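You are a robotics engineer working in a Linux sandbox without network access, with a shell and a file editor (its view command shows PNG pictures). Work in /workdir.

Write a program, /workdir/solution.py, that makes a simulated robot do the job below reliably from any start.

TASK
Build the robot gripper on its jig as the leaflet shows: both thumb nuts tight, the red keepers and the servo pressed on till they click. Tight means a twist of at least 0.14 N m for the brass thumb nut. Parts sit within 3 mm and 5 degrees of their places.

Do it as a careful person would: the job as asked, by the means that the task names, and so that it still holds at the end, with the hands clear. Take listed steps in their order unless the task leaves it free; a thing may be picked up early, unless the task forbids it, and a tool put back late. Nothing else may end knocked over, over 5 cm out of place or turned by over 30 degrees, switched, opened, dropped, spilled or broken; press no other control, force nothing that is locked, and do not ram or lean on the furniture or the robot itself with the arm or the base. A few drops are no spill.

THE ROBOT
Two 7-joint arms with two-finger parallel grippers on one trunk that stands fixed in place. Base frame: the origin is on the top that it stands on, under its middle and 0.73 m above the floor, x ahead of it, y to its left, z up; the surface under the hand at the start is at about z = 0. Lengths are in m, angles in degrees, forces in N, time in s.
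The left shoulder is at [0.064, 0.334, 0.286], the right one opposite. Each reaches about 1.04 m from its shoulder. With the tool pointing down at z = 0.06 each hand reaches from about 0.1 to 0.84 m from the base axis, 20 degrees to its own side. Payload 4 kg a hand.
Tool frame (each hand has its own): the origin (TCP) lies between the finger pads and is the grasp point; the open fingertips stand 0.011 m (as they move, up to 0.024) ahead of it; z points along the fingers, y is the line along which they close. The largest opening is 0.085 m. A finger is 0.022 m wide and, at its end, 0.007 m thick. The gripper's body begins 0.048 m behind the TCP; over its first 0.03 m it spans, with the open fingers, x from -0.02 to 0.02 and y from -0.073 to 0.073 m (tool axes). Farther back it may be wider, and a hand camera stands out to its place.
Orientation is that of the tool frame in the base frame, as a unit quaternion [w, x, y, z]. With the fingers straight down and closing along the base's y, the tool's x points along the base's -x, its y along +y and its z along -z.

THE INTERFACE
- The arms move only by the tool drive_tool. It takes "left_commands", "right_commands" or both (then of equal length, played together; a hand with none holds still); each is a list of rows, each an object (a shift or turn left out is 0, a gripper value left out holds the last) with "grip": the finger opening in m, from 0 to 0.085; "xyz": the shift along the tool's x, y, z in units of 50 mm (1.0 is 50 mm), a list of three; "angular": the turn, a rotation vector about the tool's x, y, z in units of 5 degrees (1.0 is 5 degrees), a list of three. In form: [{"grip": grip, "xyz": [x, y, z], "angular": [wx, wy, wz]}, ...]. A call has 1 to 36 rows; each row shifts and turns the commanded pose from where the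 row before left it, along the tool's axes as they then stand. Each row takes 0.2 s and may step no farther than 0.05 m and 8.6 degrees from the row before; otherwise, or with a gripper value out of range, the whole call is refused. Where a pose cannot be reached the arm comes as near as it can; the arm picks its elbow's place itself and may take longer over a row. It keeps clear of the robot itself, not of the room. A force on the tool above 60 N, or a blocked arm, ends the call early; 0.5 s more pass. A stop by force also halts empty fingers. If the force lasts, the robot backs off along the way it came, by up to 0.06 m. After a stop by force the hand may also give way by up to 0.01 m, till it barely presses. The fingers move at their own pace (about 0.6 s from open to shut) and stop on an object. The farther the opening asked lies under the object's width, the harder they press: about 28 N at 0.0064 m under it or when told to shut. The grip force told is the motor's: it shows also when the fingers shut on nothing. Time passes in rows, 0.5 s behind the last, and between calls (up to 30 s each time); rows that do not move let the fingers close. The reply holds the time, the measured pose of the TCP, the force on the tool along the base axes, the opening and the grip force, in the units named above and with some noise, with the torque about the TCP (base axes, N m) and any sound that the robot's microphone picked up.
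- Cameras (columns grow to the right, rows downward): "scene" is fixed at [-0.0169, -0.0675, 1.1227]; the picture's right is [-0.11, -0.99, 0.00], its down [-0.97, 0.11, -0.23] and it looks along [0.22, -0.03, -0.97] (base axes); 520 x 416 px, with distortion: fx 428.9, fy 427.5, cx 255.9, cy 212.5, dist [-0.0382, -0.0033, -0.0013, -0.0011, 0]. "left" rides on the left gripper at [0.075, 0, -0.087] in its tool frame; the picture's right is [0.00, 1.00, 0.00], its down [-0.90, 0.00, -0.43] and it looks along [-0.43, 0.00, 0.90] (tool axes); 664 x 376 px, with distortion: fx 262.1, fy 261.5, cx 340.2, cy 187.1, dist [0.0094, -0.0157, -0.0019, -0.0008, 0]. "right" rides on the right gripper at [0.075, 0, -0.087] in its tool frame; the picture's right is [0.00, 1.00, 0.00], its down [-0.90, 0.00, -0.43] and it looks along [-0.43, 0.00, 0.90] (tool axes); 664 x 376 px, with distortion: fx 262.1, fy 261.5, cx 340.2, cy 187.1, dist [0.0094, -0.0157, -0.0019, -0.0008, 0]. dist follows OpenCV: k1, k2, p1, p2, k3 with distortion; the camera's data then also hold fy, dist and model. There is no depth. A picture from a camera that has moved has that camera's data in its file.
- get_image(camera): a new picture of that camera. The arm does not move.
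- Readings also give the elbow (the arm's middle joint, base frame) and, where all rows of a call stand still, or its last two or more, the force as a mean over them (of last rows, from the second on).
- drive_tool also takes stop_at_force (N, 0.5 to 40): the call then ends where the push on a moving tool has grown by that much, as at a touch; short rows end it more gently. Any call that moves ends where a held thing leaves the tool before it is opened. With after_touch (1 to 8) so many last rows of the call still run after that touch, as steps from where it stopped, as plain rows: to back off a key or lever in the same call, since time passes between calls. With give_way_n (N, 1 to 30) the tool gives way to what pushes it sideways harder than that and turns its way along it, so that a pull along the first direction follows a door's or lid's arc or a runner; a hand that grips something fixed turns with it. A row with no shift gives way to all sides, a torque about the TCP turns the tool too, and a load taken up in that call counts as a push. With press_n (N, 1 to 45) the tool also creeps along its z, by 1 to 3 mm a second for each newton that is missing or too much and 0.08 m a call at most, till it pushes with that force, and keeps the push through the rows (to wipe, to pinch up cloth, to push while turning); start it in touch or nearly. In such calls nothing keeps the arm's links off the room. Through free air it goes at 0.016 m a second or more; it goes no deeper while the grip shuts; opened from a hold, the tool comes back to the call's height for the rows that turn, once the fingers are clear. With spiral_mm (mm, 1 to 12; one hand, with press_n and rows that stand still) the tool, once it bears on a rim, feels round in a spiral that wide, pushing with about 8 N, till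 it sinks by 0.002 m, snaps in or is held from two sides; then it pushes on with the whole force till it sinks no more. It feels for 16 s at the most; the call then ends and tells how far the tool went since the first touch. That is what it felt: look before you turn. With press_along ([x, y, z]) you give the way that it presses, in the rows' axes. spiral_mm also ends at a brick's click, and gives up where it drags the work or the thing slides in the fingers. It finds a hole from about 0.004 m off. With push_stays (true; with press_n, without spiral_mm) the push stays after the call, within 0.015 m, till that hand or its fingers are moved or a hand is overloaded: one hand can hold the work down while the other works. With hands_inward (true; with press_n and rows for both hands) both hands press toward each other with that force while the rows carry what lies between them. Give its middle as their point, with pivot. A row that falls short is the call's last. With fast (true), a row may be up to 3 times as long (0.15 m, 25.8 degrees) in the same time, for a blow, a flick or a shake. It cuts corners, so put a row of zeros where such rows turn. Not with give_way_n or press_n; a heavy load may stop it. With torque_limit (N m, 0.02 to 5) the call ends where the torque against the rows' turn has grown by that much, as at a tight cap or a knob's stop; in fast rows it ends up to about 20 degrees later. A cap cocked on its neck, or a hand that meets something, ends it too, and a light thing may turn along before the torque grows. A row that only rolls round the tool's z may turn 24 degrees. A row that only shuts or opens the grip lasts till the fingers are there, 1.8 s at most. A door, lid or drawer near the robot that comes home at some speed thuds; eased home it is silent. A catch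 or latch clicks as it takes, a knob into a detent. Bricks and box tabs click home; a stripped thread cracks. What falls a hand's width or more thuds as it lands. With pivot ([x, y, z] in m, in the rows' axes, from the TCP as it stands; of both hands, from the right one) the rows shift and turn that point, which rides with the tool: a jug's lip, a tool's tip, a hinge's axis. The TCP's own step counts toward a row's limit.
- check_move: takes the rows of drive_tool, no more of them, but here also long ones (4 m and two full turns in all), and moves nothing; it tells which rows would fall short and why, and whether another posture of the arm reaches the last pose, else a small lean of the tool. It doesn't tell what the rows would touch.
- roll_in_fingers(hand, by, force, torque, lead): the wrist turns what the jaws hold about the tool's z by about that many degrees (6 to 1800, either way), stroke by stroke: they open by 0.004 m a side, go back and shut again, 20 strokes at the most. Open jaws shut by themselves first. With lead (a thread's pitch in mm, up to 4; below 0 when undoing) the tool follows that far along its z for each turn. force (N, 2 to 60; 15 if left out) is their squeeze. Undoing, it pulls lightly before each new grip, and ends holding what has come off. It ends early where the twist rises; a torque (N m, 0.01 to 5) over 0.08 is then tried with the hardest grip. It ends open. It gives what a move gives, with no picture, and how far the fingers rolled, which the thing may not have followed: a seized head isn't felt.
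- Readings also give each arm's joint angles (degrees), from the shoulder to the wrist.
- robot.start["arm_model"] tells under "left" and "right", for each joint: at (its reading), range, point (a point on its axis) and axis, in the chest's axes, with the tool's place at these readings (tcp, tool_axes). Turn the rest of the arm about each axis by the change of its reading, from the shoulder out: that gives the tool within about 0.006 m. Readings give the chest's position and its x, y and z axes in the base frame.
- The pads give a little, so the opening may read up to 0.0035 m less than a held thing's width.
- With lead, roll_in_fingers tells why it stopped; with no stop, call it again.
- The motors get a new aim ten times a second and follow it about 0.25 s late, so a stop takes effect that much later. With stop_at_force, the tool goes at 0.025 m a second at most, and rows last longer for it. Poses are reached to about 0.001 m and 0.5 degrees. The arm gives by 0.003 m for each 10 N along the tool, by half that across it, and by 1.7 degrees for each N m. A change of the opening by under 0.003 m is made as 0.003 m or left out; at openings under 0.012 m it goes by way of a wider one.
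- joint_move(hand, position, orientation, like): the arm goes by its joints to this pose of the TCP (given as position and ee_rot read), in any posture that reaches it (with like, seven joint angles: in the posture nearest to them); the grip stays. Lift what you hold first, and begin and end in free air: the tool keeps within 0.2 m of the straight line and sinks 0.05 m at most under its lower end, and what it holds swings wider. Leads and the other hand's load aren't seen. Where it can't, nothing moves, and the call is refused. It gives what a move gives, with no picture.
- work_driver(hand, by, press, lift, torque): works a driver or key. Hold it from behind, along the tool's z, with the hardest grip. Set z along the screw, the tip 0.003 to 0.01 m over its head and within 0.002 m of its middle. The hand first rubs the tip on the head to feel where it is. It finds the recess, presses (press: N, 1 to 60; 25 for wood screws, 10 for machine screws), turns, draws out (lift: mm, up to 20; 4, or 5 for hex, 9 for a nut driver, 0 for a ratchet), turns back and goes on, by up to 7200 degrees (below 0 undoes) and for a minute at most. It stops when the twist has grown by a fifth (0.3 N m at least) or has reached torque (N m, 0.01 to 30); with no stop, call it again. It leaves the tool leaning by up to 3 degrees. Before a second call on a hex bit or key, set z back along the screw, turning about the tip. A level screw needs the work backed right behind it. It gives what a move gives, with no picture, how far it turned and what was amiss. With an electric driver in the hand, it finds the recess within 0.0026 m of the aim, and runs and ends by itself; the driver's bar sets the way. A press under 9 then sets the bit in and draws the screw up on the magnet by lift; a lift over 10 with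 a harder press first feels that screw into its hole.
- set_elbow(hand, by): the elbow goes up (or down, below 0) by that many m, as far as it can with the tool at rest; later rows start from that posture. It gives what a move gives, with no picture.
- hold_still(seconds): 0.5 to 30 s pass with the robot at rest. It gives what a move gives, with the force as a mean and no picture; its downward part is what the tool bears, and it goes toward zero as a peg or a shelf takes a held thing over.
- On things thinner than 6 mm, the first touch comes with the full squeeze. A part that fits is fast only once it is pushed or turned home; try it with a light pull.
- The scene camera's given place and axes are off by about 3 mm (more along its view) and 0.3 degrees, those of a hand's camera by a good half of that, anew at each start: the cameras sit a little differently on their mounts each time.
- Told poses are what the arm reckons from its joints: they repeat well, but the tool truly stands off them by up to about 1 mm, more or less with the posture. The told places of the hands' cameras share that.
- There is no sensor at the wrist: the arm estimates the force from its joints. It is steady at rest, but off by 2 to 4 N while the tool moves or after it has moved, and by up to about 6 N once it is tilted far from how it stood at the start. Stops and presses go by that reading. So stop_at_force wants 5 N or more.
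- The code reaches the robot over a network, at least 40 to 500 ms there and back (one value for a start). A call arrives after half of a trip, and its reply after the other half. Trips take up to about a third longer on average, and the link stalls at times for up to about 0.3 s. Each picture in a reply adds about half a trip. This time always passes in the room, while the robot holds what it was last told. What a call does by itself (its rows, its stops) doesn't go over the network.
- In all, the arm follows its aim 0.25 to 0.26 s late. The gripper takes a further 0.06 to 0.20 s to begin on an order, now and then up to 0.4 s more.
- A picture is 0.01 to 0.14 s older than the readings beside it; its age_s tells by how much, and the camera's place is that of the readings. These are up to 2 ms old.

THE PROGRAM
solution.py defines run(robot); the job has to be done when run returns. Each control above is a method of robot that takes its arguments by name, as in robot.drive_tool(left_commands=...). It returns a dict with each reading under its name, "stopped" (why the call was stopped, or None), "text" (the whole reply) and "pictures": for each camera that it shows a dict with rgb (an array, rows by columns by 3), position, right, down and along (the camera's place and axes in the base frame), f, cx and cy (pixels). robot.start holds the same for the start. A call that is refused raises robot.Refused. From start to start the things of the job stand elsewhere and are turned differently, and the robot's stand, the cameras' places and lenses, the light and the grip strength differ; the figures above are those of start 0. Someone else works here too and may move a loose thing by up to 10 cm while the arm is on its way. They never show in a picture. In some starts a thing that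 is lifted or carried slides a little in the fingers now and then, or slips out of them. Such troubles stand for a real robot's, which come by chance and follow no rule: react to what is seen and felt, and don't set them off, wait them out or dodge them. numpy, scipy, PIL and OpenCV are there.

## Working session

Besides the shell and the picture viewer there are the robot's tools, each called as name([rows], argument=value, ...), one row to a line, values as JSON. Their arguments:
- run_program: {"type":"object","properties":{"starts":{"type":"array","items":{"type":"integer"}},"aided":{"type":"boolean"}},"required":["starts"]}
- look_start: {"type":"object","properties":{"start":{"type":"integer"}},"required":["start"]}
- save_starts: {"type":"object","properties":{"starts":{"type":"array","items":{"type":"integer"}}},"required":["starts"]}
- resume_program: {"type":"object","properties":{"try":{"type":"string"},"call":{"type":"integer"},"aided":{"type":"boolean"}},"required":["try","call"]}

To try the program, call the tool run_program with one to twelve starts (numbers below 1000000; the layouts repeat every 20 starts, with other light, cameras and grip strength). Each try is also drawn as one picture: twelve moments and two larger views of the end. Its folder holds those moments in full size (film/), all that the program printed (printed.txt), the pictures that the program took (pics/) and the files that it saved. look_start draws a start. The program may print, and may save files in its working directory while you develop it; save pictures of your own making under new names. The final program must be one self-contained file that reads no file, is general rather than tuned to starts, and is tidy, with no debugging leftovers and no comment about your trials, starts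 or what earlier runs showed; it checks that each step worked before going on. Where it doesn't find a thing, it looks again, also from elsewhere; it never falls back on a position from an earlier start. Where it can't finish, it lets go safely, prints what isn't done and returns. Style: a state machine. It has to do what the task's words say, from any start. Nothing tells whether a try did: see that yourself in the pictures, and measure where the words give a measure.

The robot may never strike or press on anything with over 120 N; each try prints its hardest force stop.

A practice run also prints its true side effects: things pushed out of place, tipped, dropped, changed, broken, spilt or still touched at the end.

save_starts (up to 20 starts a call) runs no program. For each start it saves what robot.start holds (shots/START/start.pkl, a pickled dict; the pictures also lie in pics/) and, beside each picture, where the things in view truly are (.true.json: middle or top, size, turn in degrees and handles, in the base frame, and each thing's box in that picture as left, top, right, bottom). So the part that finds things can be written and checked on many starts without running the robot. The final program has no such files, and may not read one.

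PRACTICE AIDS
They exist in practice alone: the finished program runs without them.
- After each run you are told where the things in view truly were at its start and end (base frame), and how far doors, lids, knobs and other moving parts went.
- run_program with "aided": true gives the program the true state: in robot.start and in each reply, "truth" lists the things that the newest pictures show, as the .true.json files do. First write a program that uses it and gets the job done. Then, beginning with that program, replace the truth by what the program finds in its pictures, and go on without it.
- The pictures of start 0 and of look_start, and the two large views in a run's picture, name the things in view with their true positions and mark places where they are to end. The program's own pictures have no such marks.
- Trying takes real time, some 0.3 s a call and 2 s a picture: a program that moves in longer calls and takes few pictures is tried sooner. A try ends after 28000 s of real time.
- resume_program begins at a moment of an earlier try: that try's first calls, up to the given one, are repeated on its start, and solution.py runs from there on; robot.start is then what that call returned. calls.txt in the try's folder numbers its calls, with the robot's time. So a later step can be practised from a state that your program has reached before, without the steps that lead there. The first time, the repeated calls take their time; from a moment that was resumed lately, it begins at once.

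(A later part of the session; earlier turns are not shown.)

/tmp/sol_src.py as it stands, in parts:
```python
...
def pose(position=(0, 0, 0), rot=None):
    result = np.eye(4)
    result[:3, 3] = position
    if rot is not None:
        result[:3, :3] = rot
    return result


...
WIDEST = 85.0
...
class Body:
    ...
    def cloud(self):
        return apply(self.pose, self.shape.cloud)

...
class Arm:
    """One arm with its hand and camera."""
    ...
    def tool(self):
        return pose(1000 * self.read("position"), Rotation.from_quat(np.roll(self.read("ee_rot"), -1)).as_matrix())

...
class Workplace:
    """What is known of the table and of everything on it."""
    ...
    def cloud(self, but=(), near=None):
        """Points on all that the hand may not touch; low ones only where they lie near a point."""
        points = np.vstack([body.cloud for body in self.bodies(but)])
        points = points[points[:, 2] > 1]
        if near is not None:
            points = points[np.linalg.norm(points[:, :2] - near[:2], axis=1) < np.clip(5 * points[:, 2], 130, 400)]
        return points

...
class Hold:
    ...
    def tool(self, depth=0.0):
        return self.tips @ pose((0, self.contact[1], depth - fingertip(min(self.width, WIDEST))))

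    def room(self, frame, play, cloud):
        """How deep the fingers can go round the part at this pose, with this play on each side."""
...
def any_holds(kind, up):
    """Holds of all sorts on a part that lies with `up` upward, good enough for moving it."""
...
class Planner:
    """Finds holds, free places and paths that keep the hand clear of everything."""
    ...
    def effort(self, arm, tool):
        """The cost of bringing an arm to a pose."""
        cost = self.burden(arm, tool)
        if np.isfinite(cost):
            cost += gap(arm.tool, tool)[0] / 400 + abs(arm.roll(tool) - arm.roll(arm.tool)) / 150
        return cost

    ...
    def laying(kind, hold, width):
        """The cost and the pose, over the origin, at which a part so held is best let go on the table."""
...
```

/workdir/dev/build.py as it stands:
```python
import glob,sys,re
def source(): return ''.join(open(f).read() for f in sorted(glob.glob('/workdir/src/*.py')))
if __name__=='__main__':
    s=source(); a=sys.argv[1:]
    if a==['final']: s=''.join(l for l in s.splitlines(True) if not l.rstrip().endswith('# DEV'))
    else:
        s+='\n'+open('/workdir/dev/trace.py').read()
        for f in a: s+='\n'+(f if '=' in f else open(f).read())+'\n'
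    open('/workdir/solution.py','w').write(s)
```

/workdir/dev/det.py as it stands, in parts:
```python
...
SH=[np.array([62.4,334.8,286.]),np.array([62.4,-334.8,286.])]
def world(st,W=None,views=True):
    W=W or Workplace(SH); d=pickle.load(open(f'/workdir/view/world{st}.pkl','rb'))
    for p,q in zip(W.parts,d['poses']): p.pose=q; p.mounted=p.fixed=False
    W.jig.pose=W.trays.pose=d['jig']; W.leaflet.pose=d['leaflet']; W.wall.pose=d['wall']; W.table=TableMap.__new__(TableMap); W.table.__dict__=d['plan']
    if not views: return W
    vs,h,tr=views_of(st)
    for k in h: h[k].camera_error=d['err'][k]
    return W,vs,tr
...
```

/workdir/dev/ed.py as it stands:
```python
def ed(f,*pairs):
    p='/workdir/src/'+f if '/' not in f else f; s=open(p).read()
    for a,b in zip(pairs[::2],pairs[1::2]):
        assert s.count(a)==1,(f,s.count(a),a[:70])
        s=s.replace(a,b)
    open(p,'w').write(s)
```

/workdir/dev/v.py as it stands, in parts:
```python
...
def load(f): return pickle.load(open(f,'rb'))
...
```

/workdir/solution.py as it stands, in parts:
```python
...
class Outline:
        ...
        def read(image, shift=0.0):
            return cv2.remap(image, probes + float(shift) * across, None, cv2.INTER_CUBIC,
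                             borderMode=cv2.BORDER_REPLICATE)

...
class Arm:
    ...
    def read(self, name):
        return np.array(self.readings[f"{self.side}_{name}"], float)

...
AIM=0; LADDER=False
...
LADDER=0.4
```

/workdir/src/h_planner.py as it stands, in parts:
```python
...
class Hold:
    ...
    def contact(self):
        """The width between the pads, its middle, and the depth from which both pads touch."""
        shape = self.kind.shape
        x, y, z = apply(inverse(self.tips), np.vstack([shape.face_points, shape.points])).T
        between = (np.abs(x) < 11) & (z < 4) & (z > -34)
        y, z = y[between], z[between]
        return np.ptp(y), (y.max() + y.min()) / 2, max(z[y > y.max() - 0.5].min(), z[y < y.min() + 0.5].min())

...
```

View /workdir/view/a.png

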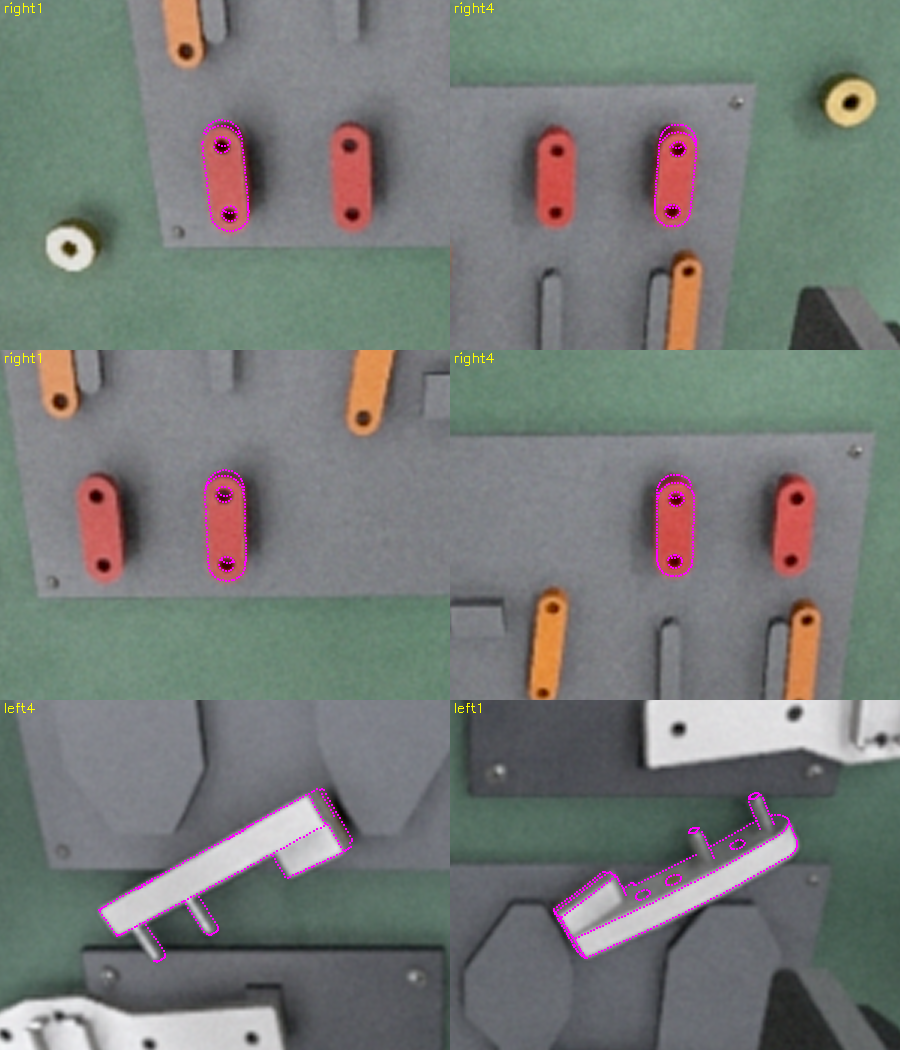

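```bash
cd /workdir/dev; cat > /tmp/t1.py <<'E'
from det import *
from types import SimpleNamespace as NS
W=Workplace(SH); st=10
start=pickle.load(open(f'/workdir/shots/{st}/start.pkl','rb')); rd=dict(start)
arms=[Arm(NS(start=start),s,rd) for s in('left','right')]; world(st,W,False); P=Planner(W,arms); part=W.parts[2]
here=W.cloud([part],part.centre); print(part.kind.lean)
for hold in any_holds(part.kind,part.pose[2,:3]):
    if abs(hold.tips[0,1])<.9 or hold.tips[2,2]>-.4: continue
    pick=part.pose@hold.tips@pose((0,0,-20)); e=[P.effort(a,pick) for a in arms]
    if min(e)<99: print(hold.tips[:3,3],hold.tips[:3,2],'c%.1f'%hold.cost,np.round(e,1),np.round(hold.contact,1),[round(hold.room(part.pose,p,here),1) for p in(6,2.2)],[round(P.laying(part.kind,hold.tool(d),hold.width)[0],1) for d in (4,1)])
E
python3 - < /tmp/t1.py | head -50
```

```text
models 0.9681386947631836
21.07706487209743
[14.43  0.   21.  ] [-0.14 -0.83 -0.55] c11.9 [inf 3.7] [105.5  30.9   3.2] [-inf, -inf] [np.float64(1.8), np.float64(1.4)]
[13.93 -3.24 26.03] [-0.14 -0.83 -0.55] c12.7 [inf 3.7] [100.7  33.2  -2.3] [-inf, -inf] [np.float64(1.4), np.float64(1.4)]
[14.93  3.24 15.97] [-0.14 -0.83 -0.55] c12.7 [inf 3.7] [105.5  30.9   3.2] [-inf, -inf] [np.float64(1.8), np.float64(1.8)]
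[14.43  0.   21.  ] [-0.13 -0.72 -0.68] c12.6 [inf 3.9] [104.6  31.3   3.8] [-inf, -inf] [np.float64(0.3), np.float64(0.3)]
[13.79 -4.05 25.38] [-0.13 -0.72 -0.68] c13.3 [inf 3.9] [100.7  33.2  -3.6] [-inf, -inf] [np.float64(0.3), np.float64(0.3)]
[15.07  4.05 16.62] [-0.13 -0.72 -0.68] c13.3 [inf 3.9] [104.6  31.3   3.8] [-inf, -inf] [np.float64(0.7), np.float64(0.7)]
[14.43  0.   21.  ] [-0.11 -0.59 -0.8 ] c13.2 [inf 4.3] [101.3  33.   -3.6] [-inf, -inf] [np.float64(0.3), np.float64(0.3)]
[13.67 -4.74 24.6 ] [-0.11 -0.59 -0.8 ] c14.0 [inf 4.3] [100.7  33.2  -4.7] [-inf, -inf] [np.float64(0.3), np.float64(0.3)]
[15.19  4.74 17.4 ] [-0.11 -0.59 -0.8 ] c14.0 [inf 4.2] [101.3  33.   -1.9] [-inf, -inf] [np.float64(0.3), np.float64(0.3)]
[14.43  0.   21.  ] [-0.08 -0.44 -0.89] c13.9 [inf 5.1] [100.8  33.2  -4.6] [-inf, -inf] [np.float64(0.3), np.float64(0.3)]
[13.57 -5.28 23.71] [-0.08 -0.44 -0.89] c14.7 [inf 5.1] [100.8  33.2  -4.6] [-inf, -inf] [np.float64(0.3), np.float64(0.3)]
[15.29  5.28 18.29] [-0.08 -0.44 -0.89] c14.7 [inf  5.] [100.8  33.2  -4.6] [-inf, -inf] [np.float64(0.3), np.float64(0.3)]
[14.43  0.   21.  ] [-0.   -0.84 -0.55] c10.0 [3.  3.8] [106.   29.9   2.1] [-inf, -inf] [np.float64(1.4), np.float64(1.4)]
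[14.43 -3.28 26.02] [-0.   -0.84 -0.55] c10.8 [3.  3.8] [100.3  32.7   2. ] [-inf, -inf] [np.float64(1.4), np.float64(1.3)]
[14.43  3.28 15.98] [-0.   -0.84 -0.55] c10.8 [3.  3.8] [105.8  29.7   2.1] [-inf, -inf] [np.float64(1.8), np.float64(1.8)]
[14.43  0.   21.  ] [-0.   -0.73 -0.68] c10.7 [inf 4.5] [105.6  30.1   3.7] [-inf, -inf] [np.float64(0.3), np.float64(0.3)]
[14.43 -4.1  25.38] [-0.   -0.73 -0.68] c11.4 [inf 4.6] [100.3  32.7   1.1] [-inf, -inf] [np.float64(0.3), np.float64(0.3)]
[14.43  4.1  16.62] [-0.   -0.73 -0.68] c11.4 [inf 4.4] [105.6  30.1   3.7] [-inf, -inf] [np.float64(0.7), np.float64(0.7)]
[14.43  0.   21.  ] [-0.  -0.6 -0.8] c11.3 [inf 5.8] [104.1  30.8   3.7] [-inf, -inf] [np.float64(0.3), np.float64(0.3)]
[14.43 -4.8  24.6 ] [-0.  -0.6 -0.8] c12.1 [inf 5.9] [100.3  32.7   0.2] [-inf, -inf] [np.float64(0.3), np.float64(0.3)]
[14.43  4.8  17.4 ] [-0.  -0.6 -0.8] c12.1 [inf 5.7] [103.9  30.7   3.7] [-inf, -inf] [np.float64(0.3), np.float64(0.3)]
[14.43  0.   21.  ] [-0.32 -0.78 -0.54] c14.3 [3.8 3.6] [99.3 31.3  3.4] [-inf, -inf] [np.float64(1.8), np.float64(1.4)]
[13.33 -3.07 26.03] [-0.32 -0.78 -0.54] c15.1 [3.8 3.6] [88.5 27.7 -0.2] [-inf, -inf] [np.float64(1.4), np.float64(1.4)]
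[15.53  3.07 15.97] [-0.32 -0.78 -0.54] c15.1 [3.8 3.6] [99.5 31.4  3.4] [-inf, -inf] [np.float64(1.8), np.float64(1.8)]
[14.43  0.   21.  ] [-0.28 -0.68 -0.68] c15.0 [4.2 3.7] [96.  31.5 -1.6] [-inf, -inf] [np.float64(0.7), np.float64(0.3)]
[13.01 -3.84 25.39] [-0.28 -0.68 -0.68] c15.7 [4.2 3.7] [82.5 24.8 -1.6] [-inf, -inf] [np.float64(0.3), np.float64(0.3)]
[15.85  3.84 16.61] [-0.28 -0.68 -0.68] c15.7 [4.2 3.7] [97.4 32.3  1. ] [-inf, -inf] [np.float64(0.7), np.float64(0.7)]
[14.43  0.   21.  ] [-0.24 -0.55 -0.8 ] c15.6 [4.5 3.9] [91.  29.  -2.9] [-inf, -inf] [np.float64(0.3), np.float64(0.3)]
[12.74 -4.48 24.62] [-0.24 -0.55 -0.8 ] c16.4 [4.5 3.9] [80.1 23.6 -2.9] [-inf, np.float64(-25.1)] [np.float64(0.3), np.float64(0.3)]
[16.12  4.48 17.38] [-0.24 -0.55 -0.8 ] c16.4 [4.5 3.8] [97.4 32.3  0.1] [-inf, -inf] [np.float64(0.3), np.float64(0.3)]
[14.43  0.   21.  ] [-0.18 -0.42 -0.89] c16.3 [4.7 4. ] [87.3 27.1 -4.2] [-inf, -inf] [np.float64(0.3), np.float64(0.3)]
[12.52 -4.99 23.73] [-0.18 -0.42 -0.89] c17.1 [4.7 4.1] [77.8 22.4 -4.2] [-inf, np.float64(-65.1)] [np.float64(0.3), np.float64(0.3)]
[16.34  4.99 18.27] [-0.18 -0.42 -0.89] c17.1 [4.7 4. ] [96.7 32.  -0.8] [-inf, -inf] [np.float64(0.3), np.float64(0.3)]
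[14.43  0.   21.  ] [-0.08 -0.44 -0.89] c13.9 [1.9 2.9] [100.8 -33.2  -4.6] [-inf, -inf] [np.float64(0.3), np.float64(0.3)]
[15.29  5.28 18.29] [-0.08 -0.44 -0.89] c14.7 [1.9 2.9] [100.8 -33.2  -4.6] [-inf, -inf] [np.float64(0.3), np.float64(0.3)]
[13.57 -5.28 23.71] [-0.08 -0.44 -0.89] c14.7 [1.9 2.9] [100.8 -33.2  -4.6] [-inf, -inf] [np.float64(0.3), np.float64(0.3)]
[14.43  0.   21.  ] [-0.11 -0.59 -0.8 ] c13.2 [1.9 2.8] [101.3 -33.   -3.6] [-inf, -inf] [np.float64(0.3), np.float64(0.3)]
[15.19  4.74 17.4 ] [-0.11 -0.59 -0.8 ] c14.0 [1.9 2.8] [101.3 -33.   -1.9] [-inf, -inf] [np.float64(0.3), np.float64(0.3)]
[13.67 -4.74 24.6 ] [-0.11 -0.59 -0.8 ] c14.0 [1.9 2.8] [100.7 -33.2  -4.7] [-inf, -inf] [np.float64(0.3), np.float64(0.3)]
[14.43  0.   21.  ] [-0.13 -0.72 -0.68] c12.6 [1.9 2.7] [104.6 -31.3   3.8] [-inf, -inf] [np.float64(0.3), np.float64(0.3)]
[15.07  4.05 16.62] [-0.13 -0.72 -0.68] c13.3 [1.9 2.7] [104.6 -31.3   3.8] [-inf, -inf] [np.float64(0.3), np.float64(0.3)]
[13.79 -4.05 25.38] [-0.13 -0.72 -0.68] c13.3 [1.9 2.7] [100.7 -33.2  -3.6] [-inf, -inf] [np.float64(0.3), np.float64(0.3)]
[14.43  0.   21.  ] [-0.14 -0.83 -0.55] c11.9 [1.9 2.5] [105.5 -30.9   3.2] [-inf, -inf] [np.float64(0.3), np.float64(0.3)]
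[14.93  3.24 15.97] [-0.14 -0.83 -0.55] c12.7 [1.9 2.5] [105.5 -30.9   3.2] [-inf, -inf] [np.float64(0.3), np.float64(0.3)]
[13.93 -3.24 26.03] [-0.14 -0.83 -0.55] c12.7 [1.9 2.5] [100.7 -33.2  -2.3] [-inf, -inf] [np.float64(0.3), np.float64(0.3)]
[14.43  0.   21.  ] [-0.18 -0.42 -0.89] c16.3 [1.8 2.7] [ 87.3 -27.1  -4.2] [-inf, -inf] [np.float64(0.3), np.float64(0.3)]
[16.34  4.99 18.27] [-0.18 -0.42 -0.89] c17.1 [1.8 2.7] [ 96.7 -32.   -0.8] [-inf, -inf] [np.float64(0.3), np.float64(0.3)]
[12.52 -4.99 23.73] [-0.18 -0.42 -0.89] c17.1 [1.8 2.7] [ 77.8 -22.4  -4.2] [-inf, np.float64(-94.4)] [np.float64(0.3), np.float64(0.3)]Exception ignored on flushing sys.stdout:
BrokenPipeError: [Errno 32] Broken pipe
```

```bash
cd /workdir/dev; python3 - <<'E'
from ed import ed
ed('h_planner.py','between = (np.abs(x) < 11) & (z < 4) & (z > -34)','between = (np.abs(x) < 11) & (np.abs(y) < WIDEST / 2) & (z < 4) & (z > -34)')
E
python3 - < /tmp/t1.py | grep -v "\-inf, " | cut -c1-170 | head -30; python3 plan_test.py 10
```

```text
models 0.7142999172210693
21.07706487209743
[14.43  0.   21.  ] [-0.14 -0.83 -0.55] c11.9 [inf 3.7] [64.3 10.3  3.2] [np.float64(-3.7), np.float64(-0.9)] [np.float64(1.4), np.float64(1.4)]
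[13.93 -3.24 26.03] [-0.14 -0.83 -0.55] c12.7 [inf 3.7] [34.3 -0.  -2.3] [np.float64(-9.1), np.float64(-4.2)] [np.float64(1.0), np.float64(1.0)]
[14.93  3.24 15.97] [-0.14 -0.83 -0.55] c12.7 [inf 3.7] [64.3 10.3  3.2] [np.float64(-6.9), np.float64(-6.8)] [np.float64(1.5), np.float64(1.4)]
[14.43  0.   21.  ] [-0.13 -0.72 -0.68] c12.6 [inf 3.9] [63.5 10.7  3.8] [np.float64(-8.5), np.float64(-3.4)] [np.float64(0.3), np.float64(0.3)]
[13.79 -4.05 25.38] [-0.13 -0.72 -0.68] c13.3 [inf 3.9] [34.3 -0.  -3.6] [np.float64(-20.8), np.float64(-20.8)] [np.float64(0.3), np.float64(0.3)]
[15.07  4.05 16.62] [-0.13 -0.72 -0.68] c13.3 [inf 3.9] [63.5 10.7  3.8] [np.float64(-4.2), np.float64(-4.1)] [np.float64(0.3), np.float64(0.3)]
[14.43  0.   21.  ] [-0.11 -0.59 -0.8 ] c13.2 [inf 4.3] [59.9 12.3  3.7] [np.float64(-14.5), np.float64(-6.1)] [np.float64(0.3), np.float64(0.3)]
[13.67 -4.74 24.6 ] [-0.11 -0.59 -0.8 ] c14.0 [inf 4.3] [34.3 -0.  -4.7] [np.float64(-29.0), np.float64(-29.0)] [np.float64(0.3), np.float64(0.3)]
[15.19  4.74 17.4 ] [-0.11 -0.59 -0.8 ] c14.0 [inf 4.2] [60.1 12.4 -0.8] [np.float64(-4.1), np.float64(-1.4)] [np.float64(0.3), np.float64(0.3)]
[14.43  0.   21.  ] [-0.08 -0.44 -0.89] c13.9 [inf 5.1] [34.3 -0.  -5.7] [np.float64(-49.6), np.float64(-49.6)] [np.float64(0.3), np.float64(0.3)]
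[13.57 -5.28 23.71] [-0.08 -0.44 -0.89] c14.7 [inf 5.1] [34.3 -0.  -5.7] [np.float64(-51.8), np.float64(-51.8)] [np.float64(0.3), np.float64(0.3)]
[15.29  5.28 18.29] [-0.08 -0.44 -0.89] c14.7 [inf  5.] [59.6 12.6  2.1] [np.float64(-4.0), np.float64(0.2)] [np.float64(0.3), np.float64(0.3)]
[14.43  0.   21.  ] [-0.   -0.84 -0.55] c10.0 [3.  3.8] [64.9  9.3  2.1] [np.float64(-12.4), np.float64(-12.4)] [np.float64(1.4), np.float64(1.4)]
[14.43 -3.28 26.02] [-0.   -0.84 -0.55] c10.8 [3.  3.8] [34.6 -0.1 -4.8] [np.float64(-20.9), np.float64(-15.1)] [np.float64(1.0), np.float64(1.0)]
[14.43  3.28 15.98] [-0.   -0.84 -0.55] c10.8 [3.  3.8] [64.9  9.3  2.1] [np.float64(-3.2), np.float64(-3.2)] [np.float64(1.4), np.float64(1.4)]
[14.43  0.   21.  ] [-0.   -0.73 -0.68] c10.7 [inf 4.5] [64.5  9.5  3.7] [np.float64(-22.4), np.float64(-16.7)] [np.float64(0.3), np.float64(0.3)]
[14.43 -4.1  25.38] [-0.   -0.73 -0.68] c11.4 [inf 4.6] [34.6 -0.1 -5.6] [np.float64(-27.5), np.float64(-27.1)] [np.float64(0.3), np.float64(0.3)]
[14.43  4.1  16.62] [-0.   -0.73 -0.68] c11.4 [inf 4.4] [64.5  9.5  3.7] [np.float64(-12.3), np.float64(-4.2)] [np.float64(0.3), np.float64(0.3)]
[14.43  0.   21.  ] [-0.  -0.6 -0.8] c11.3 [inf 5.8] [63.  10.3  3.7] [np.float64(-27.6), np.float64(-27.5)] [np.float64(0.3), np.float64(0.3)]
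[14.43 -4.8  24.6 ] [-0.  -0.6 -0.8] c12.1 [inf 5.9] [34.6 -0.1 -6.3] [np.float64(-35.2), np.float64(-35.2)] [np.float64(0.3), np.float64(0.3)]
[14.43  4.8  17.4 ] [-0.  -0.6 -0.8] c12.1 [inf 5.7] [63.  10.3  3.7] [np.float64(-16.5), np.float64(-5.7)] [np.float64(0.3), np.float64(0.3)]
[14.43  0.   21.  ] [-0.32 -0.78 -0.54] c14.3 [3.8 3.6] [60.8 12.   3.4] [np.float64(-14.4), np.float64(-11.4)] [np.float64(1.4), np.float64(1.4)]
[13.33 -3.07 26.03] [-0.32 -0.78 -0.54] c15.1 [3.8 3.6] [32.9 -0.  -0.2] [np.float64(-2.8), np.float64(-1.8)] [np.float64(1.0), np.float64(1.0)]
[15.53  3.07 15.97] [-0.32 -0.78 -0.54] c15.1 [3.8 3.6] [60.8 12.   3.4] [np.float64(-14.4), np.float64(-11.4)] [np.float64(1.4), np.float64(1.4)]
[14.43  0.   21.  ] [-0.28 -0.68 -0.68] c15.0 [4.2 3.7] [58.9 13.   0.3] [np.float64(-13.4), np.float64(-10.8)] [np.float64(0.3), np.float64(0.3)]
[13.01 -3.84 25.39] [-0.28 -0.68 -0.68] c15.7 [4.2 3.7] [32.9 -0.1 -1.6] [np.float64(-6.4), np.float64(-5.4)] [np.float64(0.3), np.float64(0.3)]
[15.85  3.84 16.61] [-0.28 -0.68 -0.68] c15.7 [4.2 3.7] [58.8 13.   1. ] [np.float64(-13.4), np.float64(-10.8)] [np.float64(0.3), np.float64(0.3)]
[14.43  0.   21.  ] [-0.24 -0.55 -0.8 ] c15.6 [4.5 3.9] [58.9 13.   2.1] [np.float64(-12.3), np.float64(-11.1)] [np.float64(0.3), np.float64(0.3)]
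models 0.8894579410552979
10: (mv wrist st t6>0 c3) (mv servo t7>0 c2) (mv cover pl t5>3 c2) (mv palm pla t0>0 c3) r1 l10 (mv yellow-d t87>90 c26) (mv yellow-d t90>18 c16) r8 (mv orange l t10>0 c8) l2 (mv orange l t72>27 c18) l1 r5 r10 r1 l2 l2 r1 l5 r3 r2 31s
```

```bash
cd /workdir; python3 dev/build.py "LADDER=0.4"; python3 -c "import ast;ast.parse(open('solution.py').read())"
(cd dev; nohup sh -c 'python3 det3.py 0 1 2 3 4 5 6 7 8 9 10 11 12 13 14 15 16 17 18 19' > /tmp/det3.out 2>&1 &)
```

```text
(no output)
```

run_program(starts=[0,1,2,4,5,7,9,10,13,16,17,18], aided=true)

```text
start 0: the program ran to its end; ended at 1538 s after 617 calls; force stops 0; side effects: none; picture: runs/016_start0/film.png
truly, at the start (base frame, m): white palm plate middle [0.172, 0.19, 0.023], turned -91.0 degrees; yellow-dot gripper finger middle [0.394, 0.427, 0.015], turned 100.0 degrees; yellow gear arm middle [0.303, 0.011, 0.016], turned 9.0 degrees; orange link middle [0.252, -0.397, 0.01], turned -85.0 degrees; blue-dot gripper finger middle [0.426, 0.084, 0.015], turned 41.0 degrees; blue gear arm middle [0.365, -0.281, 0.017], turned -125.0 degrees; orange link middle [0.358, -0.413, 0.009], turned -92.0 degrees; aluminium wrist stub middle [0.469, 0.268, 0.016], turned 160.0 degrees; white cover plate middle [0.183, 0.04, 0.011], turned 43.0 degrees; red pin keeper middle [0.27, -0.475, 0.017], turned 0.0 degrees; red pin keeper middle [0.32, -0.475, 0.017], turned 0.0 degrees; brass thumb nut middle [0.315, -0.08, 0.015], turned 93.0 degrees; brass thumb nut middle [0.27, -0.126, 0.015], turned 65.0 degrees; black servo middle [0.608, -0.32, 0.019], turned 33.0 degrees; leaflet middle [0.62, -0.05, 0.133], turned -91.0 degrees
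truly, at the end (base frame, m): white palm plate middle [0.32, -0.04, 0.029], turned 180.0 degrees; yellow-dot gripper finger middle [0.361, -0.131, 0.023], turned 166.0 degrees; yellow gear arm middle [0.35, -0.072, 0.028], turned -179.0 degrees; orange link middle [0.348, -0.104, 0.025], turned -34.0 degrees; blue-dot gripper finger middle [0.279, -0.131, 0.023], turned -166.0 degrees; blue gear arm middle [0.29, -0.071, 0.025], turned 180.0 degrees; orange link middle [0.291, -0.104, 0.025], turned 35.0 degrees; aluminium wrist stub middle [0.32, 0.024, 0.025], turned 180.0 degrees; white cover plate middle [0.323, -0.041, 0.037], turned 180.0 degrees; red pin keeper middle [0.268, -0.103, 0.034], turned -166.0 degrees; red pin keeper middle [0.372, -0.103, 0.034], turned -14.0 degrees; brass thumb nut middle [0.32, -0.026, 0.045], turned 87.0 degrees; brass thumb nut middle [0.32, 0.02, 0.045], turned -54.0 degrees; black servo middle [0.326, -0.063, 0.054], turned 180.0 degrees
Trouble in state 'carry': something is in the way
Trouble in state 'carry': something is in the way
Trouble in state 'carry': something is in the way
Trouble in state 'carry': something is in the way
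Trouble in state 'carry': something is in the way
Trouble in state 'carry': something is in the way
Trouble in state 'carry': something is in the way
Trouble in state 'carry': something is in the way
Trouble in state 'carry': something is in the way
Trouble in state 'carry': something is in the way
Trouble in state 'carry': something is in the way
Trouble in state 'carry': something is in the way
Trouble in state 'carry': something is in the way
Trouble in state 'carry': something is in the way
Trouble in state 'carry': something is in the way
Trouble in state 'carry': something is in the way
Trouble in state 'carry': something is in the way
Trouble in state 'carry': something is in the way
Trouble in state 'carry': something is in the way
Trouble in state 'carry': something is in the way
Trouble in state 'carry': something is in the way
Trouble in state 'carry': something is in the way
Trouble in state 'carry': something is in the way
Trouble in state 'carry': something is in the way
Trouble in state 'lay_down': there is no place to look from
The gripper is built.

start 1: the program ran to its end; ended at 1315 s after 556 calls; force stops 0; side effects: none; picture: runs/016_start1/film.png
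truly, at the start (base frame, m): white palm plate middle [0.184, 0.379, 0.03], turned 174.0 degrees; yellow-dot gripper finger middle [0.293, 0.414, 0.025], turned 174.0 degrees; yellow gear arm middle [0.147, -0.455, 0.008], turned -53.0 degrees; orange link middle [0.232, -0.323, 0.009], turned -87.0 degrees; blue-dot gripper finger middle [0.269, 0.067, 0.026], turned -170.0 degrees; blue gear arm middle [0.315, -0.231, 0.017], turned -125.0 degrees; orange link middle [0.305, -0.336, 0.009], turned -86.0 degrees; aluminium wrist stub middle [0.365, -0.103, 0.012], turned 52.0 degrees; white cover plate middle [0.325, 0.265, 0.02], turned 180.0 degrees; red pin keeper middle [0.236, -0.404, 0.009], turned 2.0 degrees; red pin keeper middle [0.291, -0.425, 0.011], turned -90.0 degrees; brass thumb nut middle [0.26, -0.107, 0.015], turned -62.0 degrees; brass thumb nut middle [0.442, 0.058, 0.007], turned 138.0 degrees; black servo middle [0.363, -0.408, 0.023], turned 44.0 degrees; leaflet middle [0.575, -0.027, 0.133], turned -89.0 degrees
truly, at the end (base frame, m): white palm plate middle [0.27, 0.01, 0.029], turned -180.0 degrees; yellow-dot gripper finger middle [0.311, -0.081, 0.023], turned 166.0 degrees; yellow gear arm middle [0.3, -0.023, 0.028], turned -180.0 degrees; orange link middle [0.299, -0.054, 0.025], turned 145.0 degrees; blue-dot gripper finger middle [0.229, -0.081, 0.023], turned -166.0 degrees; blue gear arm middle [0.24, -0.022, 0.025], turned 180.0 degrees; orange link middle [0.242, -0.054, 0.025], turned -145.0 degrees; aluminium wrist stub middle [0.27, 0.074, 0.025], turned -180.0 degrees; white cover plate middle [0.274, 0.009, 0.037], turned 180.0 degrees; red pin keeper middle [0.218, -0.054, 0.034], turned 14.0 degrees; red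 pin keeper middle [0.322, -0.054, 0.034], turned 166.0 degrees; brass thumb nut middle [0.27, 0.024, 0.045], turned -116.0 degrees; brass thumb nut middle [0.27, 0.07, 0.045], turned 73.0 degrees; black servo middle [0.276, -0.013, 0.054], turned 180.0 degrees
The gripper is built.

start 2: the simulator could not run this start; take another

start 4: the program did not end by itself; ended at 68 s after 49 calls; force stops 0; side effects: none; picture: runs/016_start4/film.png
truly, at the start (base frame, m): white palm plate middle [0.232, 0.302, 0.03], turned -45.0 degrees; yellow-dot gripper finger middle [0.335, 0.282, 0.019], turned 176.0 degrees; yellow gear arm middle [0.544, -0.252, 0.008], turned 165.0 degrees; orange link middle [0.363, -0.308, 0.009], turned -106.0 degrees; blue-dot gripper finger middle [0.271, 0.453, 0.027], turned 131.0 degrees; blue gear arm middle [0.361, -0.19, 0.017], turned -122.0 degrees; orange link middle [0.432, -0.294, 0.009], turned -60.0 degrees; aluminium wrist stub middle [0.431, 0.284, 0.016], turned -152.0 degrees; white cover plate middle [0.218, 0.08, 0.013], turned 165.0 degrees; red pin keeper middle [0.304, -0.281, 0.009], turned 1.0 degrees; red pin keeper middle [0.282, -0.372, 0.012], turned 0.0 degrees; brass thumb nut middle [0.181, -0.029, 0.007], turned -10.0 degrees; brass thumb nut middle [0.364, -0.059, 0.015], turned 19.0 degrees; black servo middle [0.35, -0.012, 0.027], turned -21.0 degrees; leaflet middle [0.612, 0.173, 0.133], turned -89.0 degrees
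truly, at the end (base frame, m): white palm plate middle [0.232, 0.302, 0.03], turned -45.0 degrees; yellow-dot gripper finger middle [0.335, 0.282, 0.019], turned 176.0 degrees; yellow gear arm middle [0.544, -0.252, 0.008], turned 165.0 degrees; orange link middle [0.363, -0.308, 0.009], turned -106.0 degrees; blue-dot gripper finger middle [0.271, 0.453, 0.027], turned 131.0 degrees; blue gear arm middle [0.361, -0.19, 0.017], turned -122.0 degrees; orange link middle [0.432, -0.294, 0.009], turned -60.0 degrees; aluminium wrist stub middle [0.431, 0.284, 0.016], turned -152.0 degrees; white cover plate middle [0.218, 0.08, 0.013], turned 165.0 degrees; red pin keeper middle [0.304, -0.281, 0.009], turned 1.0 degrees; brass thumb nut middle [0.181, -0.029, 0.007], turned -10.0 degrees; brass thumb nut middle [0.364, -0.059, 0.015], turned 19.0 degrees; black servo middle [0.35, -0.012, 0.027], turned -21.0 degrees; leaflet middle [0.612, 0.173, 0.133], turned -89.0 degrees

start 5: the program did not end by itself; ended at 60 s after 41 calls; force stops 0; side effects: none; picture: runs/016_start5/film.png
truly, at the start (base frame, m): white palm plate middle [0.269, 0.324, 0.033], turned 47.0 degrees; yellow-dot gripper finger middle [0.405, 0.329, 0.023], turned 12.0 degrees; yellow gear arm middle [0.36, -0.45, 0.008], turned 174.0 degrees; orange link middle [0.382, -0.333, 0.009], turned -108.0 degrees; blue-dot gripper finger middle [0.354, 0.152, 0.023], turned 179.0 degrees; blue gear arm middle [0.361, -0.183, 0.017], turned -129.0 degrees; orange link middle [0.29, -0.295, 0.01], turned -98.0 degrees; aluminium wrist stub middle [0.439, 0.204, 0.011], turned 40.0 degrees; white cover plate middle [0.227, 0.201, 0.014], turned 96.0 degrees; red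 pin keeper middle [0.27, -0.375, 0.017], turned 0.0 degrees; red pin keeper middle [0.333, -0.359, 0.009], turned 3.0 degrees; brass thumb nut middle [0.176, -0.053, 0.007], turned -26.0 degrees; brass thumb nut middle [0.178, -0.392, 0.007], turned -165.0 degrees; black servo middle [0.344, -0.003, 0.027], turned 68.0 degrees; leaflet middle [0.619, 0.056, 0.133], turned -89.0 degrees
truly, at the end (base frame, m): white palm plate middle [0.269, 0.324, 0.033], turned 47.0 degrees; yellow-dot gripper finger middle [0.405, 0.329, 0.023], turned 12.0 degrees; yellow gear arm middle [0.36, -0.45, 0.008], turned 174.0 degrees; orange link middle [0.382, -0.333, 0.009], turned -108.0 degrees; blue-dot gripper finger middle [0.354, 0.152, 0.023], turned 179.0 degrees; blue gear arm middle [0.361, -0.183, 0.017], turned -129.0 degrees; orange link middle [0.29, -0.295, 0.01], turned -98.0 degrees; aluminium wrist stub middle [0.439, 0.204, 0.011], turned 40.0 degrees; white cover plate middle [0.227, 0.201, 0.014], turned 96.0 degrees; red pin keeper middle [0.27, -0.375, 0.017], turned 0.0 degrees; red pin keeper middle [0.333, -0.359, 0.009], turned 3.0 degrees; brass thumb nut middle [0.176, -0.053, 0.007], turned -26.0 degrees; brass thumb nut middle [0.178, -0.392, 0.007], turned -165.0 degrees; black servo middle [0.344, -0.003, 0.027], turned 68.0 degrees; leaflet middle [0.619, 0.056, 0.133], turned -89.0 degrees

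start 7: the program did not end by itself; ended at 51 s after 41 calls; force stops 0; side effects: none; picture: runs/016_start7/film.png
truly, at the start (base frame, m): white palm plate middle [0.208, 0.378, 0.023], turned -171.0 degrees; yellow-dot gripper finger middle [0.446, 0.392, 0.027], turned -15.0 degrees; yellow gear arm middle [0.443, -0.353, 0.017], turned 117.0 degrees; orange link middle [0.283, -0.35, 0.009], turned -93.0 degrees; blue-dot gripper finger middle [0.545, 0.337, 0.015], turned -141.0 degrees; blue gear arm middle [0.361, -0.235, 0.017], turned -127.0 degrees; orange link middle [0.343, -0.339, 0.01], turned -78.0 degrees; aluminium wrist stub middle [0.244, 0.114, 0.013], turned -105.0 degrees; white cover plate middle [0.359, 0.313, 0.02], turned -8.0 degrees; red pin keeper middle [0.27, -0.425, 0.017], turned 0.0 degrees; red pin keeper middle [0.359, -0.42, 0.009], turned -17.0 degrees; brass thumb nut middle [0.462, -0.194, 0.011], turned 9.0 degrees; black servo middle [0.454, -0.236, 0.023], turned -4.0 degrees; leaflet middle [0.613, -0.045, 0.133], turned -86.0 degrees
truly, at the end (base frame, m): white palm plate middle [0.208, 0.378, 0.023], turned -171.0 degrees; yellow gear arm middle [0.443, -0.353, 0.017], turned 117.0 degrees; orange link middle [0.283, -0.35, 0.009], turned -93.0 degrees; blue-dot gripper finger middle [0.545, 0.337, 0.015], turned -141.0 degrees; blue gear arm middle [0.361, -0.235, 0.017], turned -127.0 degrees; orange link middle [0.343, -0.339, 0.01], turned -78.0 degrees; aluminium wrist stub middle [0.244, 0.114, 0.013], turned -105.0 degrees; white cover plate middle [0.359, 0.313, 0.02], turned -8.0 degrees; red pin keeper middle [0.27, -0.425, 0.017], turned 0.0 degrees; red pin keeper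 middle [0.359, -0.42, 0.009], turned -17.0 degrees; brass thumb nut middle [0.336, 0.106, 0.015], turned 95.0 degrees; brass thumb nut middle [0.462, -0.194, 0.011], turned 9.0 degrees; black servo middle [0.454, -0.236, 0.023], turned -4.0 degrees; leaflet middle [0.613, -0.045, 0.133], turned -86.0 degrees

start 9: the simulator could not run this start; take another

start 10: the simulator could not run this start; take another

start 13: the program ran to its end; ended at 1475 s after 581 calls; force stops 0; side effects: none; picture: runs/016_start13/film.png
truly, at the start (base frame, m): white palm plate middle [0.353, 0.344, 0.032], turned 3.0 degrees; yellow-dot gripper finger middle [0.356, 0.644, 0.015], turned 120.0 degrees; yellow gear arm middle [0.471, -0.047, 0.012], turned 39.0 degrees; orange link middle [0.258, -0.202, 0.009], turned -90.0 degrees; blue-dot gripper finger middle [0.459, 0.472, 0.022], turned -37.0 degrees; blue gear arm middle [0.366, -0.09, 0.017], turned -121.0 degrees; orange link middle [0.378, -0.209, 0.009], turned -98.0 degrees; aluminium wrist stub middle [0.227, 0.058, 0.011], turned -6.0 degrees; white cover plate middle [0.388, 0.175, 0.016], turned -24.0 degrees; red pin keeper middle [0.27, -0.275, 0.017], turned 0.0 degrees; red pin keeper middle [0.32, -0.275, 0.017], turned 0.0 degrees; brass thumb nut middle [0.192, -0.057, 0.007], turned -142.0 degrees; brass thumb nut middle [0.199, -0.307, 0.007], turned 11.0 degrees; black servo middle [0.515, -0.143, 0.019], turned -171.0 degrees; leaflet middle [0.618, 0.164, 0.133], turned -90.0 degrees
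truly, at the end (base frame, m): white palm plate middle [0.32, 0.16, 0.029], turned 180.0 degrees; yellow-dot gripper finger middle [0.361, 0.069, 0.023], turned 166.0 degrees; yellow gear arm middle [0.35, 0.128, 0.028], turned -180.0 degrees; orange link middle [0.291, 0.096, 0.025], turned -145.0 degrees; blue-dot gripper finger middle [0.279, 0.069, 0.023], turned -166.0 degrees; blue gear arm middle [0.29, 0.129, 0.025], turned -180.0 degrees; orange link middle [0.348, 0.096, 0.025], turned -35.0 degrees; aluminium wrist stub middle [0.32, 0.224, 0.025], turned 179.0 degrees; white cover plate middle [0.323, 0.16, 0.037], turned 180.0 degrees; red pin keeper middle [0.268, 0.097, 0.034], turned 13.0 degrees; red pin keeper middle [0.372, 0.097, 0.034], turned -13.0 degrees; brass thumb nut middle [0.32, 0.174, 0.045], turned -170.0 degrees; brass thumb nut middle [0.32, 0.22, 0.045], turned -80.0 degrees; black servo middle [0.326, 0.138, 0.054], turned 180.0 degrees
Trouble in state 'carry': the arm does not reach there
The gripper is built.

start 16: the simulator could not run this start; take another

start 17: the program ran to its end; ended at 2626 s after 1081 calls; force stops 0; side effects: none; picture: runs/016_start17/film.png
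truly, at the start (base frame, m): white palm plate middle [0.381, 0.236, 0.033], turned -85.0 degrees; yellow-dot gripper finger middle [0.522, 0.229, 0.015], turned -15.0 degrees; yellow gear arm middle [0.199, -0.504, 0.008], turned -87.0 degrees; orange link middle [0.251, -0.389, 0.01], turned -97.0 degrees; blue gear arm middle [0.365, -0.282, 0.017], turned -125.0 degrees; orange link middle [0.304, -0.403, 0.009], turned -90.0 degrees; aluminium wrist stub middle [0.223, 0.079, 0.016], turned 73.0 degrees; white cover plate middle [0.384, 0.091, 0.018], turned -6.0 degrees; red pin keeper middle [0.27, -0.475, 0.017], turned 0.0 degrees; red pin keeper middle [0.352, -0.453, 0.009], turned 22.0 degrees; brass thumb nut middle [0.182, -0.112, 0.007], turned 134.0 degrees; brass thumb nut middle [0.478, -0.391, 0.011], turned 91.0 degrees; leaflet middle [0.619, -0.08, 0.133], turned -93.0 degrees
truly, at the end (base frame, m): white palm plate middle [0.32, -0.04, 0.029], turned 180.0 degrees; yellow-dot gripper finger middle [0.361, -0.131, 0.023], turned 166.0 degrees; yellow gear arm middle [0.35, -0.073, 0.028], turned -179.0 degrees; orange link middle [0.348, -0.104, 0.025], turned 145.0 degrees; blue-dot gripper finger middle [0.279, -0.131, 0.023], turned -166.0 degrees; blue gear arm middle [0.29, -0.072, 0.025], turned 179.0 degrees; orange link middle [0.291, -0.104, 0.025], turned -146.0 degrees; aluminium wrist stub middle [0.321, 0.023, 0.025], turned 180.0 degrees; white cover plate middle [0.324, -0.041, 0.037], turned 180.0 degrees; red pin keeper middle [0.268, -0.103, 0.034], turned -166.0 degrees; red pin keeper middle [0.372, -0.103, 0.034], turned -15.0 degrees; brass thumb nut middle [0.32, -0.026, 0.045], turned -57.0 degrees; brass thumb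 nut middle [0.32, 0.02, 0.045], turned -161.0 degrees; black servo middle [0.328, -0.063, 0.056], turned 0.0 degrees
Trouble in state 'carry': the arm does not reach there
Trouble in state 'carry': the arm does not reach there
Trouble in state 'carry': the arm fell short
Trouble in state 'carry': the arm does not reach there
Not done: servo

start 18: the program did not end by itself; ended at 105 s after 41 calls; force stops 0; side effects: none; picture: runs/016_start18/film.png
truly, at the start (base frame, m): white palm plate middle [0.227, 0.254, 0.03], turned -104.0 degrees; yellow-dot gripper finger middle [0.28, 0.443, 0.016], turned 64.0 degrees; yellow gear arm middle [0.198, 0.085, 0.008], turned -41.0 degrees; orange link middle [0.285, -0.399, 0.009], turned -85.0 degrees; blue-dot gripper finger middle [0.531, 0.346, 0.015], turned -36.0 degrees; blue gear arm middle [0.37, -0.272, 0.017], turned -125.0 degrees; orange link middle [0.305, -0.299, 0.009], turned -93.0 degrees; aluminium wrist stub middle [0.408, -0.002, 0.011], turned 3.0 degrees; white cover plate middle [0.381, 0.236, 0.02], turned 166.0 degrees; red pin keeper middle [0.27, -0.475, 0.017], turned 0.0 degrees; red pin keeper middle [0.32, -0.475, 0.017], turned 0.0 degrees; brass thumb nut middle [0.388, -0.429, 0.014], turned -41.0 degrees; brass thumb nut middle [0.437, -0.467, 0.011], turned -81.0 degrees; black servo middle [0.121, -0.176, 0.019], turned 135.0 degrees; leaflet middle [0.611, -0.031, 0.133], turned -91.0 degrees
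truly, at the end (base frame, m): white palm plate middle [0.227, 0.254, 0.03], turned -104.0 degrees; yellow-dot gripper finger middle [0.28, 0.443, 0.016], turned 64.0 degrees; yellow gear arm middle [0.198, 0.085, 0.008], turned -41.0 degrees; orange link middle [0.285, -0.399, 0.009], turned -85.0 degrees; blue-dot gripper finger middle [0.531, 0.346, 0.015], turned -36.0 degrees; blue gear arm middle [0.37, -0.272, 0.017], turned -125.0 degrees; orange link middle [0.305, -0.299, 0.009], turned -93.0 degrees; aluminium wrist stub middle [0.408, -0.002, 0.011], turned 3.0 degrees; white cover plate middle [0.381, 0.236, 0.02], turned 166.0 degrees; red pin keeper middle [0.27, -0.475, 0.017], turned 0.0 degrees; red pin keeper middle [0.32, -0.475, 0.017], turned 0.0 degrees; brass thumb nut middle [0.388, -0.429, 0.014], turned -41.0 degrees; brass thumb nut middle [0.437, -0.467, 0.011], turned -81.0 degrees; black servo middle [0.121, -0.176, 0.019], turned 135.0 degrees; leaflet middle [0.611, -0.031, 0.133], turned -91.0 degrees
```

```bash
cd /workdir; free -m; cat /sys/fs/cgroup/memory.max /sys/fs/cgroup/memory.events 2>/dev/null; dmesg 2>/dev/null | tail -3; for s in 4 5 7 18 2 9; do echo == $s; tail -2 runs/016_start$s/log.txt | cut -c1-200; tail -3 runs/016_start$s/printed.txt; done; cat /tmp/det3.out | cut -c1-200; tail -qn1 runs/016_start{0,1,13,17}/log.txt
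```

```text
               total        used        free      shared  buff/cache   available
Mem:            3984         355        3493          13         357        3629
Swap:              0           0           0
== 4
47 56s STATE grasp
47 56s plan servo right move cost 0.46 w 20.00 32.00 hold [-0.5 -0.  22. ] [-0.13 -0.   -0.99] at [350. -11.  54.] roll 69 to [450. -39.  49.] 80
== 5
0 0s STATE survey
== 7
0 0s STATE survey
== 18
0 0s STATE survey
== 2
0 0s STATE survey
== 9
0 0s STATE survey
models 0.7474367618560791
0 6+20s leaf [ 2. -2.] -0.2 wall 740 | 78 72 73 90 85 62 67 67 80 82 70 77 59 64
    orange link s0.85 d[-2. -1.  1.] t74/90 at [ 250. -398.   11.]
1 7+22s leaf [2. 1.] -0.4 wall 688 | 82 64 69 80 83 65 77 66 81 82 70 55 62 71
2 7+23s leaf [3. 0.] 0.1 wall 744 | 74 75 71 79 86 60 66 78 81 83 60 67 62 65
3 6+13s leaf [ 2. -0.] -0.1 wall 688 | 70 75 59 84 90 67 69 76 82 70 63 77 70 68
4 8+23s leaf [2. 0.] 0.2 wall 740 | 76 61 68 73 71 70 59 65 74 74 66 60 65 62
617 1538s END cpu 172.23
556 1315s END cpu 147.93
581 1475s END cpu 205.75
1081 2626s END cpu 209.98
```

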